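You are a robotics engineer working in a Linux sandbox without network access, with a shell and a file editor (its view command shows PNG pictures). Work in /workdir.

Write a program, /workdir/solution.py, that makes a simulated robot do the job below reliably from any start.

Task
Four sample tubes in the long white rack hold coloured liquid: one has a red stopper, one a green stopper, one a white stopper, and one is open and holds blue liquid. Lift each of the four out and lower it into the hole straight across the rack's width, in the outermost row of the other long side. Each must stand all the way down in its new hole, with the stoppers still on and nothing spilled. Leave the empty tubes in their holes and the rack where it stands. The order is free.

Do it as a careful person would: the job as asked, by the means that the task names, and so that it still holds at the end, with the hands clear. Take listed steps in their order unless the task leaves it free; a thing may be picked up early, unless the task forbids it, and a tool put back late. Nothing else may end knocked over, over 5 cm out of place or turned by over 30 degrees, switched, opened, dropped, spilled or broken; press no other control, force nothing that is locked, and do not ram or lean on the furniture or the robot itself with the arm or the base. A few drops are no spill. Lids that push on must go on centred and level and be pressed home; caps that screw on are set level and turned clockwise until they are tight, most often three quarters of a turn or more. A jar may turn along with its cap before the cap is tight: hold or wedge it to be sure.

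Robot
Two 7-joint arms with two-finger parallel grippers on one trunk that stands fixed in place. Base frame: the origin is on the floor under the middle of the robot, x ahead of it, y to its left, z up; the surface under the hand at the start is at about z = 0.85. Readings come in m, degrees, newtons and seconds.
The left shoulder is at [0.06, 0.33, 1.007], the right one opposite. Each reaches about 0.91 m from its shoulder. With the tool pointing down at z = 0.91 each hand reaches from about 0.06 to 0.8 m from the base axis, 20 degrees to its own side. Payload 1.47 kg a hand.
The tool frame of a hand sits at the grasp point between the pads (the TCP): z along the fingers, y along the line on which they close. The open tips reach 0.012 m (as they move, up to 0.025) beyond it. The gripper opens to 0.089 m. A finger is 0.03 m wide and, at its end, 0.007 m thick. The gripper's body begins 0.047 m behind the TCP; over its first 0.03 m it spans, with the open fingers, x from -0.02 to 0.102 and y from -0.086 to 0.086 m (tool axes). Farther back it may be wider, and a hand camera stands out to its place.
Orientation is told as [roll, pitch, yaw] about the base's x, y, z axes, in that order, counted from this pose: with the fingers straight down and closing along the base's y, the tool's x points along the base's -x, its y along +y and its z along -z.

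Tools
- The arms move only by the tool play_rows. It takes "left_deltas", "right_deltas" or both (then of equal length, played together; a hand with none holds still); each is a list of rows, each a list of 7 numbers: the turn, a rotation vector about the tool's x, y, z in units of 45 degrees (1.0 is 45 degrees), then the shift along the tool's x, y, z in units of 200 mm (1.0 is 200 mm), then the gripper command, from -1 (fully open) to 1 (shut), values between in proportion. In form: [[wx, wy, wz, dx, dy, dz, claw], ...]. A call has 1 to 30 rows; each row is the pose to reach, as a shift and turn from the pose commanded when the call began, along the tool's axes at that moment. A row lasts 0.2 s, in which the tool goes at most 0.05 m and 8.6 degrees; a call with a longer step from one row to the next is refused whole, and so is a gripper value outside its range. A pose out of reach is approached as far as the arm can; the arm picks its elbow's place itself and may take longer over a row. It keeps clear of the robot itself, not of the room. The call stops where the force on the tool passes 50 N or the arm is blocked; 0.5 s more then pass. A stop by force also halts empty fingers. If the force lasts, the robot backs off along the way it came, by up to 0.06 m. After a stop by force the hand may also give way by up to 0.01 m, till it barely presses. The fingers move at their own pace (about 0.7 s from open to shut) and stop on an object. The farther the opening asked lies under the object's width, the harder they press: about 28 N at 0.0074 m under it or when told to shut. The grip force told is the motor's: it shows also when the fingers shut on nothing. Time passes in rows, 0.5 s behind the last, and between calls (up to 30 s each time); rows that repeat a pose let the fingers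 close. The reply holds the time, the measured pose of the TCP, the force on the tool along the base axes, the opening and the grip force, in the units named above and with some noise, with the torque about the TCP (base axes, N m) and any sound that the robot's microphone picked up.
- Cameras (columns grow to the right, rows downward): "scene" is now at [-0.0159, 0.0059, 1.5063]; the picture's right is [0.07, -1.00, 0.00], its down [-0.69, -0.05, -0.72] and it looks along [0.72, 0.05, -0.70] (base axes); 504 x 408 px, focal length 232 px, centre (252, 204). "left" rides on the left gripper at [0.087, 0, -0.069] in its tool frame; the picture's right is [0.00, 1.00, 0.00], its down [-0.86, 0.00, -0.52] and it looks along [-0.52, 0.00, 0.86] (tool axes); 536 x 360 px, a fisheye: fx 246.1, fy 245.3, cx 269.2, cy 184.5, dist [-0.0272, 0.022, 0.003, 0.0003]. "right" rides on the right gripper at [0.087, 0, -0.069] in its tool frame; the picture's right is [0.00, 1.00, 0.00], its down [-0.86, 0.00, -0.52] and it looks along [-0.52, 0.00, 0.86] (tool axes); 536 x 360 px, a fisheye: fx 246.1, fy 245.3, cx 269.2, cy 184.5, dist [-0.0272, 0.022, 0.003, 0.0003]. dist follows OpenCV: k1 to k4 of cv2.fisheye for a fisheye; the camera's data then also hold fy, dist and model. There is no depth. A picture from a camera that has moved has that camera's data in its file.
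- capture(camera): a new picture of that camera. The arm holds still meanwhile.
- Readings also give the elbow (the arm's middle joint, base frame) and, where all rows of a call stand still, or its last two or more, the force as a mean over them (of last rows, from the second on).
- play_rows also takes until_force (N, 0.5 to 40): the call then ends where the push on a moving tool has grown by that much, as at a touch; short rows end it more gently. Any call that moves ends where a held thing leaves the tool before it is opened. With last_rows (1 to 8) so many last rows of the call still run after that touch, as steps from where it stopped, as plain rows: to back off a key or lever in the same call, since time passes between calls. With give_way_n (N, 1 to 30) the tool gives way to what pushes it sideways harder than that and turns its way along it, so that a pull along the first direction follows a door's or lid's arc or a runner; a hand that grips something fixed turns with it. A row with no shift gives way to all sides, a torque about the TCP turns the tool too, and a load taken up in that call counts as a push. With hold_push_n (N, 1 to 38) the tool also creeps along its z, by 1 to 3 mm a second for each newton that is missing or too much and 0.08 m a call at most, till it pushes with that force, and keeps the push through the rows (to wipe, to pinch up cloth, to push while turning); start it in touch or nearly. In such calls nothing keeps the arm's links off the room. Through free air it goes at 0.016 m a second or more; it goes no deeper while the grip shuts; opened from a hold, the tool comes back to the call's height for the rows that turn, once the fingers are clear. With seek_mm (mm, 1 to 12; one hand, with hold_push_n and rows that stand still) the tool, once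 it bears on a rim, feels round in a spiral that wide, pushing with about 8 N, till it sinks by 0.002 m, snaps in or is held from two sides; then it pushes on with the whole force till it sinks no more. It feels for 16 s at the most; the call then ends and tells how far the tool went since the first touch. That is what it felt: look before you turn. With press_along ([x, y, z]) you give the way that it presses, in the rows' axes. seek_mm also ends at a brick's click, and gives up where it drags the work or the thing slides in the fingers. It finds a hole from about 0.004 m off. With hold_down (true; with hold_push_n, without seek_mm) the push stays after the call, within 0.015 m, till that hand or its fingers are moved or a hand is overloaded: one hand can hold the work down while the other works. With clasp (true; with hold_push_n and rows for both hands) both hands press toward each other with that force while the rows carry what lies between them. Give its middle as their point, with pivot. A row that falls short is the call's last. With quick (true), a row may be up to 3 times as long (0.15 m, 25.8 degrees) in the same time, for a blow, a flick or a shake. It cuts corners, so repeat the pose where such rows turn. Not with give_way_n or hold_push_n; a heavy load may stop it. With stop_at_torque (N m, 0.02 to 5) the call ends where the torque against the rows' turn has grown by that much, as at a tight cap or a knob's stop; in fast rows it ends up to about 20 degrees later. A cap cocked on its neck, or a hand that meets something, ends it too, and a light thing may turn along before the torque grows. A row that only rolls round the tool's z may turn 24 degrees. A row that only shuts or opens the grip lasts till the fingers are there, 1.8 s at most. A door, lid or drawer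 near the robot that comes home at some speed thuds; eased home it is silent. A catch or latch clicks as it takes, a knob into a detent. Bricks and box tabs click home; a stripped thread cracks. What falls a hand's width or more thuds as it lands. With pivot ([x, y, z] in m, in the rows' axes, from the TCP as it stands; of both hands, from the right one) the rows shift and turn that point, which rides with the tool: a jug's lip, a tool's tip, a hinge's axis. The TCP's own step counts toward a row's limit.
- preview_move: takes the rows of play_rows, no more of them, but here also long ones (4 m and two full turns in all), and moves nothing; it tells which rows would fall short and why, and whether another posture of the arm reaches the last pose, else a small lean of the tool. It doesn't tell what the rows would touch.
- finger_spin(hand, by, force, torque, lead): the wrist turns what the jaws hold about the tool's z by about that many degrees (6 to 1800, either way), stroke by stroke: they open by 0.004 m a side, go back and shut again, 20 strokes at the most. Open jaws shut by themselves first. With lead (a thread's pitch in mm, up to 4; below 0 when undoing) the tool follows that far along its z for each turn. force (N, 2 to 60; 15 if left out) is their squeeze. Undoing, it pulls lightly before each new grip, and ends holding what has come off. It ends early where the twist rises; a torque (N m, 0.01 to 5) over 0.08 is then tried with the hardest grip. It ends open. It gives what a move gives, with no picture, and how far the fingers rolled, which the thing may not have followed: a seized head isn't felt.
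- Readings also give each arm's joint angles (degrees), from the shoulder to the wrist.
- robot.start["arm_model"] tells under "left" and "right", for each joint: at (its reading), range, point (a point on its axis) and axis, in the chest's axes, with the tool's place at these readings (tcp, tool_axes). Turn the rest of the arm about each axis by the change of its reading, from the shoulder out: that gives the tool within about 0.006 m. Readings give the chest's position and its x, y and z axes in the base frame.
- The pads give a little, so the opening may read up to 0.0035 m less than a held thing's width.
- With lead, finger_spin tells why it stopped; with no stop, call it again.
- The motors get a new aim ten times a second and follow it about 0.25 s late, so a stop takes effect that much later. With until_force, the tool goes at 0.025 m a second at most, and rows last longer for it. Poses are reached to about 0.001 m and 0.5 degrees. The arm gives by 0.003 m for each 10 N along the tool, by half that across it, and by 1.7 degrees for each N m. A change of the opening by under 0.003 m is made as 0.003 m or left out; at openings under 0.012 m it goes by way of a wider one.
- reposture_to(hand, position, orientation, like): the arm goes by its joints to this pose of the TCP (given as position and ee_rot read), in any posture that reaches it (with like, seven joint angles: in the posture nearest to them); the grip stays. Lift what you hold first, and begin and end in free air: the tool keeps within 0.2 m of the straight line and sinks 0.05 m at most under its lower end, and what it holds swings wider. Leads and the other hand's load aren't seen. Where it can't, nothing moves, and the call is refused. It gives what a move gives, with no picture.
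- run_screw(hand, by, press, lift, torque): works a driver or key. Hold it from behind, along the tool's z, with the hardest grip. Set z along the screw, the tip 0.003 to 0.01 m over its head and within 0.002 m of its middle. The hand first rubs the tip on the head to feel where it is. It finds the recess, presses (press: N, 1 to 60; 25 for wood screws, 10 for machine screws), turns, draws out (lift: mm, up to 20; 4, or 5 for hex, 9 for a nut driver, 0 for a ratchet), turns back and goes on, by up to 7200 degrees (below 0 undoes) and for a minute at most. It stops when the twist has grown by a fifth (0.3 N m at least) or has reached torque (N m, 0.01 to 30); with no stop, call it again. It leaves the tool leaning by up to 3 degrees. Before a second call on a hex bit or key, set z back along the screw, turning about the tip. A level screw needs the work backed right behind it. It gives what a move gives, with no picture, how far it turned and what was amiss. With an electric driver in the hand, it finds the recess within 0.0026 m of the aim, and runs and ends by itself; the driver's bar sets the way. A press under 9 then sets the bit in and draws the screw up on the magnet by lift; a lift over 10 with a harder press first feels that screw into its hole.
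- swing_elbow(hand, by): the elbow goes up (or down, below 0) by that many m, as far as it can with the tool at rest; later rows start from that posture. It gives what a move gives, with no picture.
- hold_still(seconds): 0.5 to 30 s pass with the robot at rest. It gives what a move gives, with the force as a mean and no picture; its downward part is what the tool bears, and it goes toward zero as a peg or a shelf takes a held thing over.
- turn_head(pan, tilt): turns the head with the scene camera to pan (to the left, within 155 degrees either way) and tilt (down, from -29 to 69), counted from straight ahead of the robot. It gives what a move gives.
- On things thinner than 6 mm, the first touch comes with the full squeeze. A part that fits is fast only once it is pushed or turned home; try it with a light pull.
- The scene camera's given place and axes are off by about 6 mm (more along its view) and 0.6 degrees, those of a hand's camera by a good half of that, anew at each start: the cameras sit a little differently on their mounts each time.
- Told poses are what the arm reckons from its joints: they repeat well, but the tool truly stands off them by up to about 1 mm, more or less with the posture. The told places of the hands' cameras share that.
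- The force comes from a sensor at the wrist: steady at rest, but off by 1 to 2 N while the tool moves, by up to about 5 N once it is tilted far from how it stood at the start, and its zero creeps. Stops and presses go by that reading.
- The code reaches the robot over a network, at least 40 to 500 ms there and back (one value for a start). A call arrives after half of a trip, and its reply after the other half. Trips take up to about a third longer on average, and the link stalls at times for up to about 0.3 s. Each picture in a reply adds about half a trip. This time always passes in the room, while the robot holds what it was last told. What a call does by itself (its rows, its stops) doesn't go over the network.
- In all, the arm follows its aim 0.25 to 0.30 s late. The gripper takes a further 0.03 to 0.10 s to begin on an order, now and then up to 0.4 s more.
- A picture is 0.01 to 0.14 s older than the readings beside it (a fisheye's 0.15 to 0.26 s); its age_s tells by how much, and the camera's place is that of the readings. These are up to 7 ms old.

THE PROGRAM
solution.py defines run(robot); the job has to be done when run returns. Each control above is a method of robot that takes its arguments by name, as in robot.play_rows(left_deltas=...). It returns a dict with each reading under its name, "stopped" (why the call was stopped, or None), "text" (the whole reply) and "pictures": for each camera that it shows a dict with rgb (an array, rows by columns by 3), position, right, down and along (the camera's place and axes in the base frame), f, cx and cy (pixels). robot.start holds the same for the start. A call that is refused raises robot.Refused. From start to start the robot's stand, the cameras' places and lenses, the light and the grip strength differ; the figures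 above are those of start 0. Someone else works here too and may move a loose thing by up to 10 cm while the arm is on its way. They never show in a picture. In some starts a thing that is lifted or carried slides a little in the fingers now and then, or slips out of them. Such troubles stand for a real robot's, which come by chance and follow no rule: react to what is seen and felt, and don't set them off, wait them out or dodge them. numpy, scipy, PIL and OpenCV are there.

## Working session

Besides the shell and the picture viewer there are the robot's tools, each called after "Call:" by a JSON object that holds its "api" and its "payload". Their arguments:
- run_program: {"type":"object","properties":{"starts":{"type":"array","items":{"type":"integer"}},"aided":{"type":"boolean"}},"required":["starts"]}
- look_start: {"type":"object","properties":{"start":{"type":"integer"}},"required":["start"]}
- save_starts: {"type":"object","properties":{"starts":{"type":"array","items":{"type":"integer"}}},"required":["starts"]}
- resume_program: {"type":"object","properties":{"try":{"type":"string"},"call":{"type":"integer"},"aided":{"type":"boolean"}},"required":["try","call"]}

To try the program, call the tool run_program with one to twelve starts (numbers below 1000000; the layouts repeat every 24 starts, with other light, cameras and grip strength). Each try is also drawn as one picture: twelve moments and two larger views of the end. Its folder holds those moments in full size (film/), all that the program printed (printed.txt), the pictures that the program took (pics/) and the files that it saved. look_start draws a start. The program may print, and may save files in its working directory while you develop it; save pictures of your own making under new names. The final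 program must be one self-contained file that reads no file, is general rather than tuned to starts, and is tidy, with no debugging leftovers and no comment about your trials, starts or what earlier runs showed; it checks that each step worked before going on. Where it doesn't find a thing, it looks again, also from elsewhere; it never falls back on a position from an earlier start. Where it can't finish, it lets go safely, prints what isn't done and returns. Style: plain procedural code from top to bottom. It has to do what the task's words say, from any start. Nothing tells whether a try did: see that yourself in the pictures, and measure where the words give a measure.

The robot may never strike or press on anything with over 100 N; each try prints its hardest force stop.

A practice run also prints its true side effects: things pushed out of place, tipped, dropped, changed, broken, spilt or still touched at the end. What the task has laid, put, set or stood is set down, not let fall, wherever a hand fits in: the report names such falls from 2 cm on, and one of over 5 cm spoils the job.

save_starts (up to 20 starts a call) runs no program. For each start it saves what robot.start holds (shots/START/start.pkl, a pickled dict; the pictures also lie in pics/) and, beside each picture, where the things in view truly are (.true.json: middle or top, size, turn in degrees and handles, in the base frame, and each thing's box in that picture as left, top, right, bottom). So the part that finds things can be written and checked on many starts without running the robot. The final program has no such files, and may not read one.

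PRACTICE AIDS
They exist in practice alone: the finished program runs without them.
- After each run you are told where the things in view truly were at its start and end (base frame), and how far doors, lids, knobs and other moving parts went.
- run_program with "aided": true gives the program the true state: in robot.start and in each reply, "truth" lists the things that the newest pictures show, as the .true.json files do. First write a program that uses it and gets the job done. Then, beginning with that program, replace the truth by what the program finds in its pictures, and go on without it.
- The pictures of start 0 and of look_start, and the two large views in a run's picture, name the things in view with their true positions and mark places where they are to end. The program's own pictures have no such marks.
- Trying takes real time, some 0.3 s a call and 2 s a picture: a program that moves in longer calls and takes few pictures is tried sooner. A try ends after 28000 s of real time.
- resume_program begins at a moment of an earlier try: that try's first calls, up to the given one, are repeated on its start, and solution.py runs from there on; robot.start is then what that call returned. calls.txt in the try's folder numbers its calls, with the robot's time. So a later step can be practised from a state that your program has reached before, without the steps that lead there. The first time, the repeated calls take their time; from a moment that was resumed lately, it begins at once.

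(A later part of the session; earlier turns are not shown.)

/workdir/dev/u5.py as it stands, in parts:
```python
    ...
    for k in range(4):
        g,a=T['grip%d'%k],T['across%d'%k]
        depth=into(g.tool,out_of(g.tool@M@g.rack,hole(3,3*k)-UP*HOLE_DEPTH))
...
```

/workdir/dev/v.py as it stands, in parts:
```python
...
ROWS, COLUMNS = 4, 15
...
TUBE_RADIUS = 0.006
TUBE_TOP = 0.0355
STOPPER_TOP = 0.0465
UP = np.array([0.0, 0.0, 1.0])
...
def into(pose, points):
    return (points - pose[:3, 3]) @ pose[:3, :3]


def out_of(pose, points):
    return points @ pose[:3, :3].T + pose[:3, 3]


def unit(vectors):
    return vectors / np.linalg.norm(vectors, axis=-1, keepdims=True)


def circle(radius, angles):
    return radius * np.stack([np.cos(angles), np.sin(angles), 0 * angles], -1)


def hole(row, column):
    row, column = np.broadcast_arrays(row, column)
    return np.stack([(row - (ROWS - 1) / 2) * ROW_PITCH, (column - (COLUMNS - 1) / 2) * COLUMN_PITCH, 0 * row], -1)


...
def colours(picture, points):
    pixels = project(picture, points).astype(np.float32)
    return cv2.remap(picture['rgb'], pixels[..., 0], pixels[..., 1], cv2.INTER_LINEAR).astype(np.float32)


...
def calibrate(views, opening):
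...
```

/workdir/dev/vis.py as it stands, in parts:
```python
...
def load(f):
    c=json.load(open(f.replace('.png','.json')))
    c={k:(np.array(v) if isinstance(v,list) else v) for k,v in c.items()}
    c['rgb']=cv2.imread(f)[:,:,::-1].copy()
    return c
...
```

View /workdir/view/a.png

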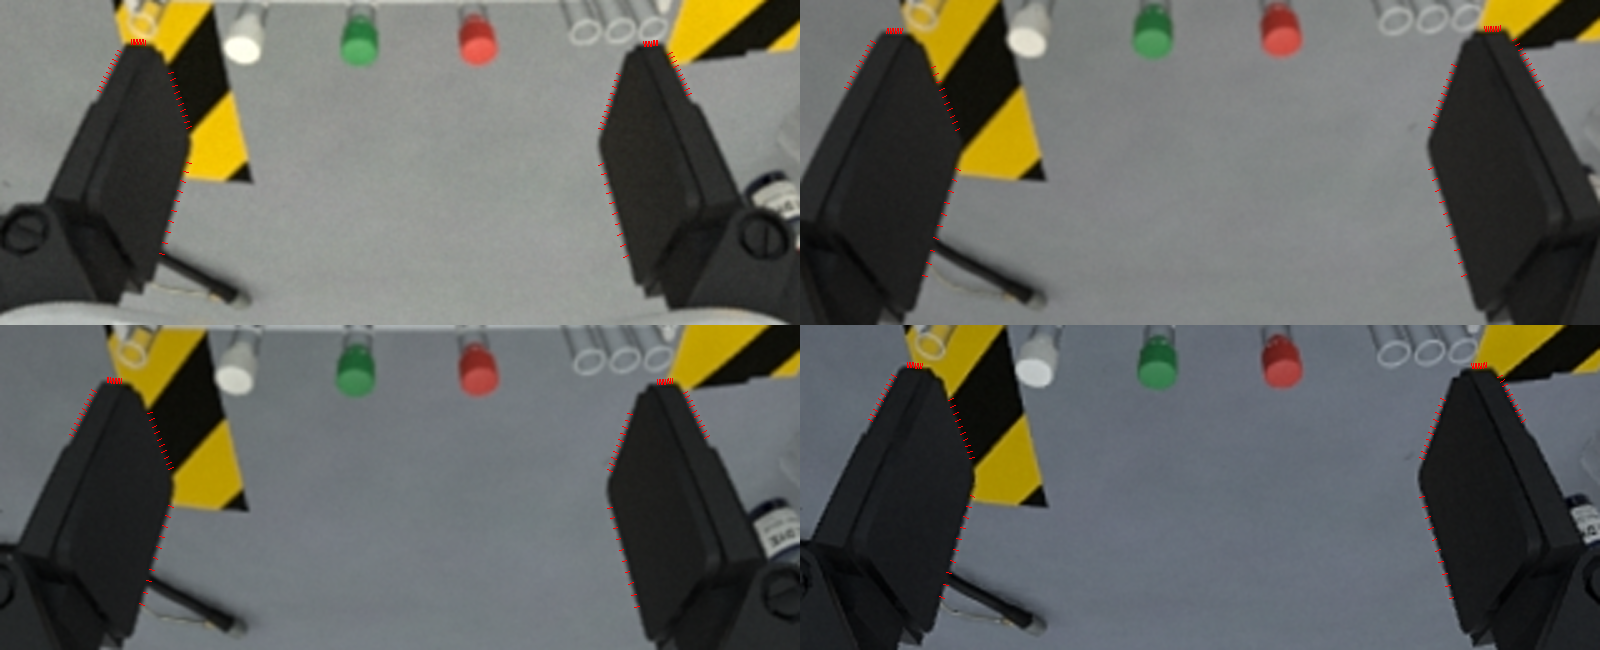

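```bash
cd /workdir; sed -i 's/^SG=-1//; s/ \* SG)/)/' dev/v.py; sed -i "s/        g,a=T\['grip%d'%k\]/        if 'across%d'%k not in T: continue\n        g,a=T['grip%d'%k]/" dev/u5.py; python3 dev/u5.py
```

```text
006_start0 | f[-1.86 -0.24] 0.97 off[ 1.16 -0.15] | f[-0.88 -0.05] 0.92 off[0.32 0.35] | f[ 0.44 -0.34] 0.97 off[0.41 0.63] | f[ 0.29 -0.12] 0.92 off[1.15 0.69]
006_start1 | f[-1.02 -0.33] 0.97 off[ 1.65 -0.61] | f[-0.43 -0.3 ] 0.97 off[ 0.14 -0.01] | f[-0.09 -0.38] 0.95 off[0.44 1.  ]
006_start2 | f[-1.54  0.04] 1.00 off[0.51 0.11] | f[-1.24 -0.33] 0.89 off[0.47 0.38] | f[-0.52 -0.41] 0.97 off[0.52 1.2 ]
006_start3 | f[-1.13 -0.18] 1.00 off[1.12 0.43] | f[-0.75 -0.15] 0.95 off[1.17 0.44] | f[-0.03 -0.36] 0.87 off[0.78 0.28] | f[ 0.65 -0.34] 0.92 off[0.99 0.63]
006_start4 | f[-1.55  0.16] 0.95 off[ 1.94 -0.33] | f[-1.08 -0.11] 1.00 off[1.   0.27] | f[-1.06 -0.59] 0.97 off[1.02 0.59] | f[-0.78 -0.44] 1.00 off[0.67 0.69]
006_start5 | f[-1.57 -0.01] 0.95 off[1.2  0.15] | f[-1.48 -0.41] 0.84 off[ 1.04 -0.12] | f[-1.28 -0.43] 0.92 off[1.29 0.97] | f[-0.79 -0.46] 0.95 off[1.26 1.1 ]
008_start10 | f[-1.02  0.28] 0.89 off[ 1.27 -0.63] | f[-0.57 -0.22] 0.87 off[ 0.98 -0.16] | f[ 0.63 -0.31] 0.92 off[0.57 0.38] | f[ 0.47 -0.33] 0.95 off[0.57 0.96]
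008_start11 | f[-1.17  0.05] 0.97 off[0.28 0.55] | f[-0.43 -0.19] 1.00 off[0.11 0.57] | f[-0.11 -0.19] 0.95 off[-0.29  0.28] | f[ 0.46 -0.3 ] 1.00 off[0.5  1.38]
008_start12 | f[-1.14 -0.59] 1.00 off[ 0.41 -0.15] | f[-1.12 -0.15] 1.00 off[0.76 0.31] | f[-0.95 -0.2 ] 0.95 off[ 0.67 -0.16] | f[-0.77 -0.11] 0.95 off[1.17 0.49]
008_start13 | f[-1.37  0.07] 0.92 off[ 0.87 -0.12] | f[-1.14 -0.11] 0.95 off[ 1.05 -0.12] | f[-1.21 -0.12] 0.95 off[1.01 0.67] | f[ 0.17 -0.3 ] 0.97 off[-0.12  0.96]
008_start6 | f[-1.12 -0.31] 1.00 off[ 1.41 -0.35] | f[-0.53 -0.28] 0.89 off[ 0.45 -0.46] | f[ 0.11 -0.21] 0.95 off[0.73 0.99] | f[-0.39 -0.19] 1.00 off[0.84 0.67]
008_start7 | f[-0.76  0.21] 1.00 off[-0.02 -0.08] | f[-0.51  0.19] 0.89 off[ 0.93 -0.34] | f[0.26 0.09] 0.97 off[0.67 0.36] | f[0.81 0.03] 0.97 off[0.44 0.69]
008_start8 | f[-1.51 -0.59] 1.00 off[ 0.86 -0.23] | f[-1.07 -0.13] 1.00 off[0.38 0.79] | f[-0.35 -0.51] 0.92 off[0.28 0.49] | f[ 0.16 -0.46] 0.89 off[0.71 1.08]
008_start9 | f[-1.2  -0.39] 1.00 off[ 0.55 -0.32] | f[-0.25 -0.13] 1.00 off[ 0.23 -0.37] | f[ 0.52 -0.17] 0.92 off[-0.49 -0.16] | f[ 0.13 -0.14] 0.97 off[ 0.94 -0.02]
[  0.15  -0.3  100.89  -0.6   -0.21   0.72   0.31  19.52   5.67  -0.01   0.11  50.69   0.95]
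[0.62 0.39 3.9  0.69 0.2  0.47 0.5  0.32 0.07 0.56 0.41 3.93 0.04]
[-0.81 -0.84 95.89 -1.86 -0.59 -0.49 -0.63 18.88  5.52 -1.09 -0.7  46.4   0.84]
[np.float64(5.651424522239654), np.float64(5.676115578582634), np.float64(5.700482043551863), np.float64(5.652756327060586)] [np.float64(-0.543490300062862), np.float64(-0.12181092258482965), np.float64(-1.0147440911172114), np.float64(-0.7817861955193617)]
```

View /workdir/view/a.png

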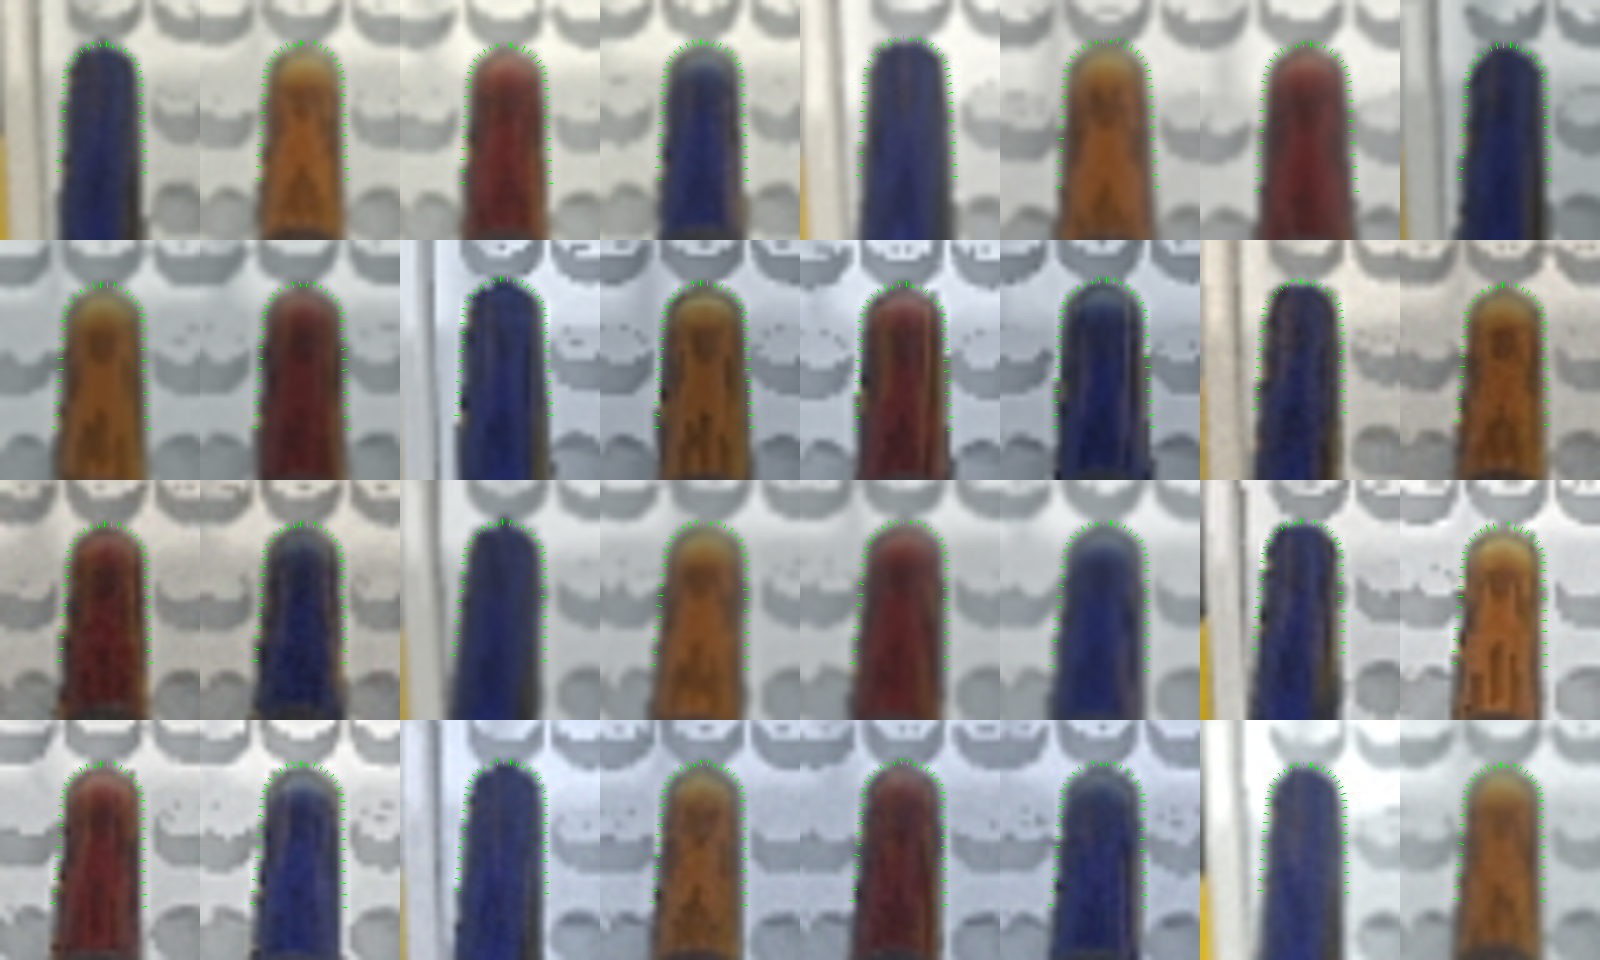

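```bash
cd /workdir; cat > dev/u6.py <<'E'
import sys,glob,pickle,time; sys.path.insert(0,'dev')
from v import *
np.set_printoptions(precision=2,suppress=True,linewidth=200)
D=pickle.load(open('dev/views.pkl','rb'))
def strip(picture,mount,z0,z1):
    z=np.arange(z0,z1,0.00025)
    P=circle(TUBE_RADIUS,np.radians(np.linspace(-60,60,31)))+z[:,None,None]*UP
    return colours(picture,into(mount,P))
rows=[]
for run,V in list(D.items())[5:9]:
    vs=[v for v in V if v.tag=='survey']
    M,_=calibrate(vs,vs[0].width)
    T={v.tag:v for v in V}; ims=[]
    for k in range(4):
        g,a=T['grip%d'%k],T['across%d'%k]
        ims+=[strip(g.picture,M,-0.025,0.06),strip(a.picture,M,-0.025,0.06),np.zeros((340,8,3))]
    rows.append(np.hstack(ims))
im=np.vstack([np.hstack(rows[:2]),np.hstack(rows[2:])]).astype(np.uint8)[...,::-1]
cv2.imwrite('view/a.png',cv2.resize(im,None,fx=2.6,fy=1.5))
E
python3 dev/u6.py
```

```text
(no output)
```

View /workdir/view/a.png

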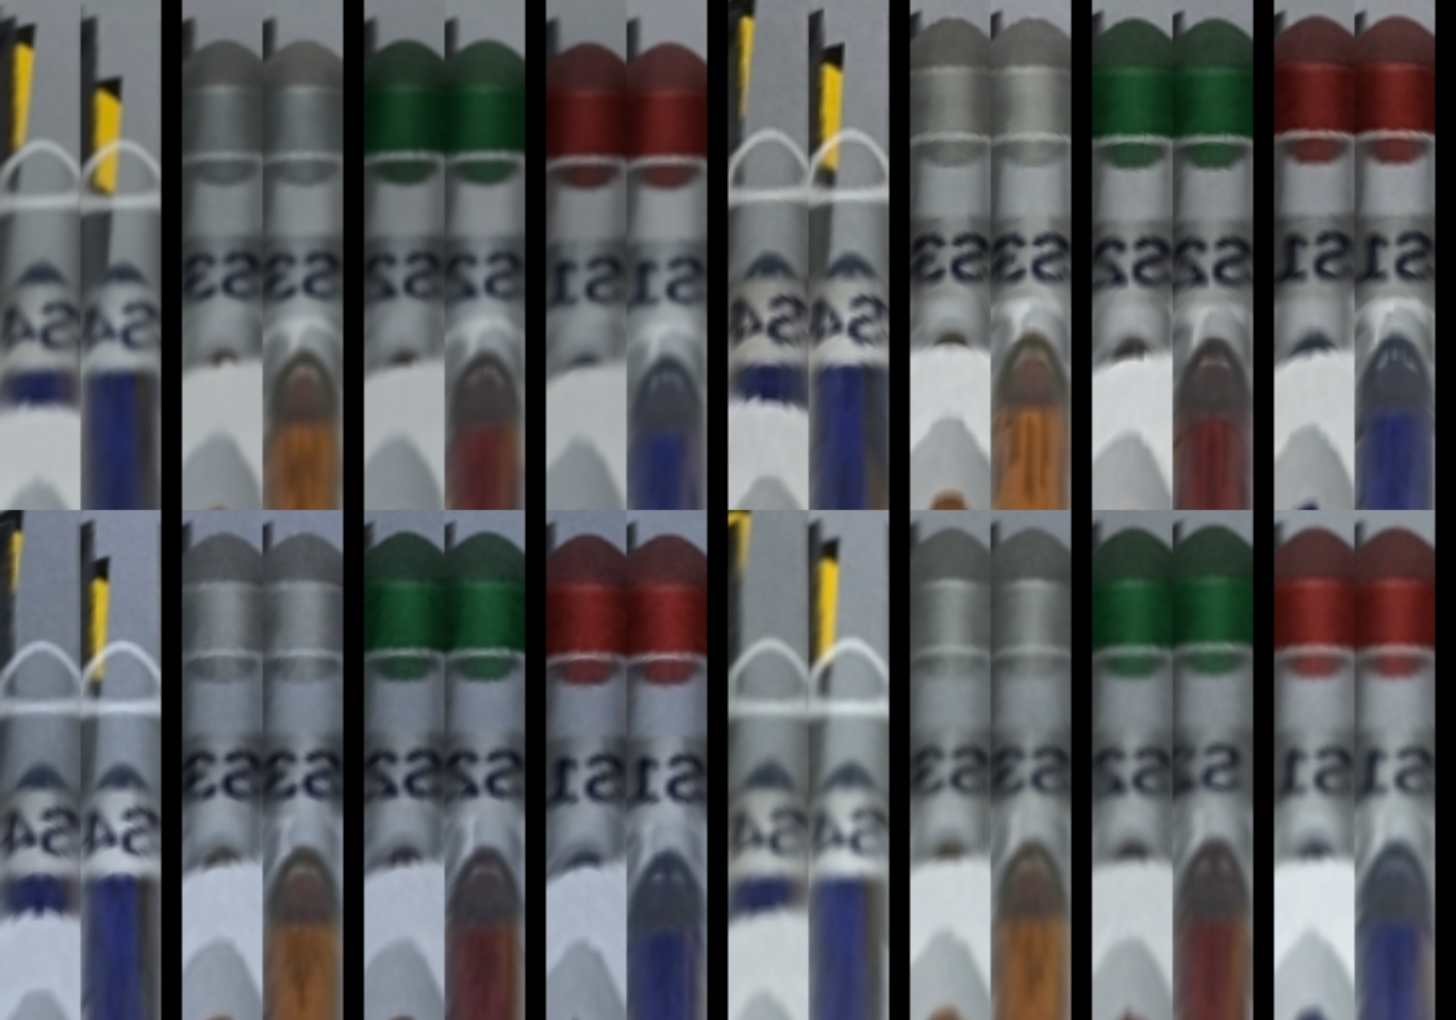

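```bash
cd /workdir; cat >> dev/v.py <<'E'


def tube_profile(picture, mount, start, length):
    depths = start + np.arange(0, length, 0.00025)
    wall = circle(TUBE_RADIUS, np.radians(np.linspace(-45, 45, 19))) + depths[:, None, None] * UP
    profile = np.log(colours(picture, into(mount, wall)).mean(1) + 10)
    return profile - gaussian_filter(profile, (16, 0))


def find_slide(picture, gripped, mount, lip):
    before = tube_profile(gripped, mount, lip - 0.004, 0.032)
    now = tube_profile(picture, mount, lip - 0.014, 0.072)
    scores = cv2.matchTemplate(now, before, cv2.TM_CCOEFF_NORMED).ravel()
    return scores.argmax() * 0.00025 - 0.01, scores.max(), scores


def sample_scores(view, places):
    centres = hole(*np.array(places).T)[:, None]
    disc = np.concatenate([circle(radius, np.arange(8) * np.pi / 4) for radius in (0.0015, 0.003)])
    between = hole(np.arange(ROWS - 1)[:, None] + 0.5, np.arange(COLUMNS))
    white = np.percentile(colours(view.picture, out_of(view.rack, between)), 70, axis=(0, 1))
    red, green, blue = np.moveaxis(colours(view.picture, out_of(view.rack, centres + disc + UP * STOPPER_TOP)) / white, 2, 0)
    wall = unit(into(view.rack, np.zeros(3)) * [1, 1, 0] - centres) * TUBE_RADIUS * 0.7
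    wall[..., 2] = 0
    liquid = colours(view.picture, out_of(view.rack, centres + wall + np.linspace(0, 0.006, 7)[:, None] * UP)) / white
    return {'red': np.median((red - np.maximum(green, blue)) / (red + 0.05), 1),
            'green': np.median((green - np.maximum(red, blue)) / (green + 0.05), 1),
            'white': np.percentile(np.minimum(np.minimum(red, green), blue), 20, axis=1),
            'blue': np.median((liquid[..., 2] - liquid[..., :2].max(-1)) / (liquid[..., 2] + 0.05), 1)}
E
cat > dev/u7.py <<'E'
import sys,glob,pickle,time; sys.path.insert(0,'dev')
from v import *
from scipy.signal import argrelmax
np.set_printoptions(precision=2,suppress=True,linewidth=220)
D=pickle.load(open('dev/views.pkl','rb'))
res=[]
for run,V in D.items():
    vs=[v for v in V if v.tag=='survey']
    M,_=calibrate(vs,vs[0].width)
    T={v.tag:v for v in V}
    for k in range(4):
        if 'across%d'%k not in T: continue
        g,a=T['grip%d'%k],T['across%d'%k]
        lip=out_of(M@g.rack,hole(3,3*k)+UP*TUBE_TOP)[2]
        s,q,sc=find_slide(a.picture,g.picture,M,lip)
        pk=np.sort(sc[argrelmax(sc)[0]])
        res.append((s*1e3,q,pk[-2]))
res=np.array(res); print(res.mean(0),res.min(0),res.max(0))
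places=[(r,c) for r in (0,3) for c in range(15)]
col=dict(blue=0,white=3,green=6,red=9)
tags={}
for run,V in D.items():
    n=0
    for v in V:
        tag=v.tag+str(n) if v.tag=='survey' else v.tag; n+=1
        if tag[:-1] in('survey','done','above'): tags.setdefault(tag,[]).append(sample_scores(v,places))
for tag,S in tags.items():
    o='%-8s'%tag
    for k,(name,c) in enumerate(col.items()):
        moved=(tag[:4]=='done' and k<=int(tag[-1])) or (tag[:5]=='above' and k<int(tag[-1]))
        i=places.index((0 if moved else 3,c)); A=np.array([s[name] for s in S]); B=A.copy(); B[:,i]=-9
        o+=' | %s true %.2f..%.2f other %.2f %s'%(name,A[:,i].min(),A[:,i].max(),B.max(),places[B.max(0).argmax()])
    print(o)
E
python3 dev/u7.py
```

```text
[-0.02  0.98  0.53] [-0.5   0.93  0.37] [0.   0.99 0.64]
survey0  | blue true 0.08..0.16 other 0.05 (3, 11) | white true 1.06..1.14 other 0.88 (0, 14) | green true 0.34..0.39 other 0.03 (3, 2) | red true 0.56..0.59 other 0.19 (3, 1)
survey1  | blue true 0.03..0.43 other 0.05 (0, 13) | white true 1.04..1.12 other 1.12 (0, 11) | green true 0.37..0.40 other 0.02 (3, 12) | red true 0.56..0.63 other 0.19 (3, 5)
survey2  | blue true -0.05..0.19 other 0.04 (3, 8) | white true 0.99..1.10 other 0.99 (0, 5) | green true 0.36..0.39 other 0.04 (3, 1) | red true 0.57..0.61 other 0.19 (0, 14)
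survey3  | blue true 0.33..0.47 other 0.05 (3, 12) | white true 0.99..1.15 other 0.97 (0, 6) | green true 0.35..0.38 other 0.02 (0, 14) | red true 0.57..0.59 other 0.18 (3, 4)
survey4  | blue true 0.25..0.39 other 0.05 (3, 7) | white true 1.04..1.12 other 0.99 (0, 6) | green true 0.37..0.39 other 0.02 (3, 0) | red true 0.00..0.51 other 0.19 (0, 14)
above0   | blue true -0.02..0.03 other 0.03 (3, 6) | white true 0.95..1.01 other 1.17 (0, 2) | green true 0.40..0.41 other 0.00 (3, 0) | red true 0.62..0.62 other 0.19 (3, 8)
done0    | blue true -0.00..0.06 other 0.04 (3, 4) | white true 0.11..0.16 other 1.00 (0, 1) | green true 0.38..0.41 other 0.00 (3, 0) | red true 0.59..0.62 other 0.14 (0, 13)
above1   | blue true -0.02..0.04 other 0.04 (3, 13) | white true 0.62..0.70 other 1.16 (0, 2) | green true 0.36..0.38 other 0.03 (3, 11) | red true 0.62..0.63 other 0.19 (3, 0)
done1    | blue true -0.01..0.07 other 0.04 (3, 11) | white true 0.96..1.03 other 1.00 (0, 4) | green true -0.04..0.07 other 0.01 (3, 1) | red true 0.59..0.61 other 0.19 (0, 14)
above2   | blue true 0.11..0.35 other 0.25 (0, 1) | white true 0.96..1.06 other 1.17 (0, 5) | green true 0.27..0.31 other 0.01 (3, 3) | red true 0.58..0.59 other 0.20 (3, 2)
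done2    | blue true 0.03..0.24 other 0.04 (3, 13) | white true 1.04..1.13 other 1.00 (0, 5) | green true 0.34..0.37 other 0.05 (3, 2) | red true -0.09..0.15 other 0.19 (0, 14)
above3   | blue true -0.05..0.41 other 0.06 (3, 9) | white true 1.08..1.13 other 1.10 (0, 8) | green true 0.36..0.38 other 0.01 (3, 5) | red true 0.48..0.53 other 0.20 (3, 14)
done3    | blue true 0.14..0.42 other 0.07 (0, 9) | white true 1.12..1.19 other 1.00 (0, 8) | green true 0.34..0.36 other 0.03 (3, 3) | red true 0.54..0.59 other 0.18 (3, 4)
```

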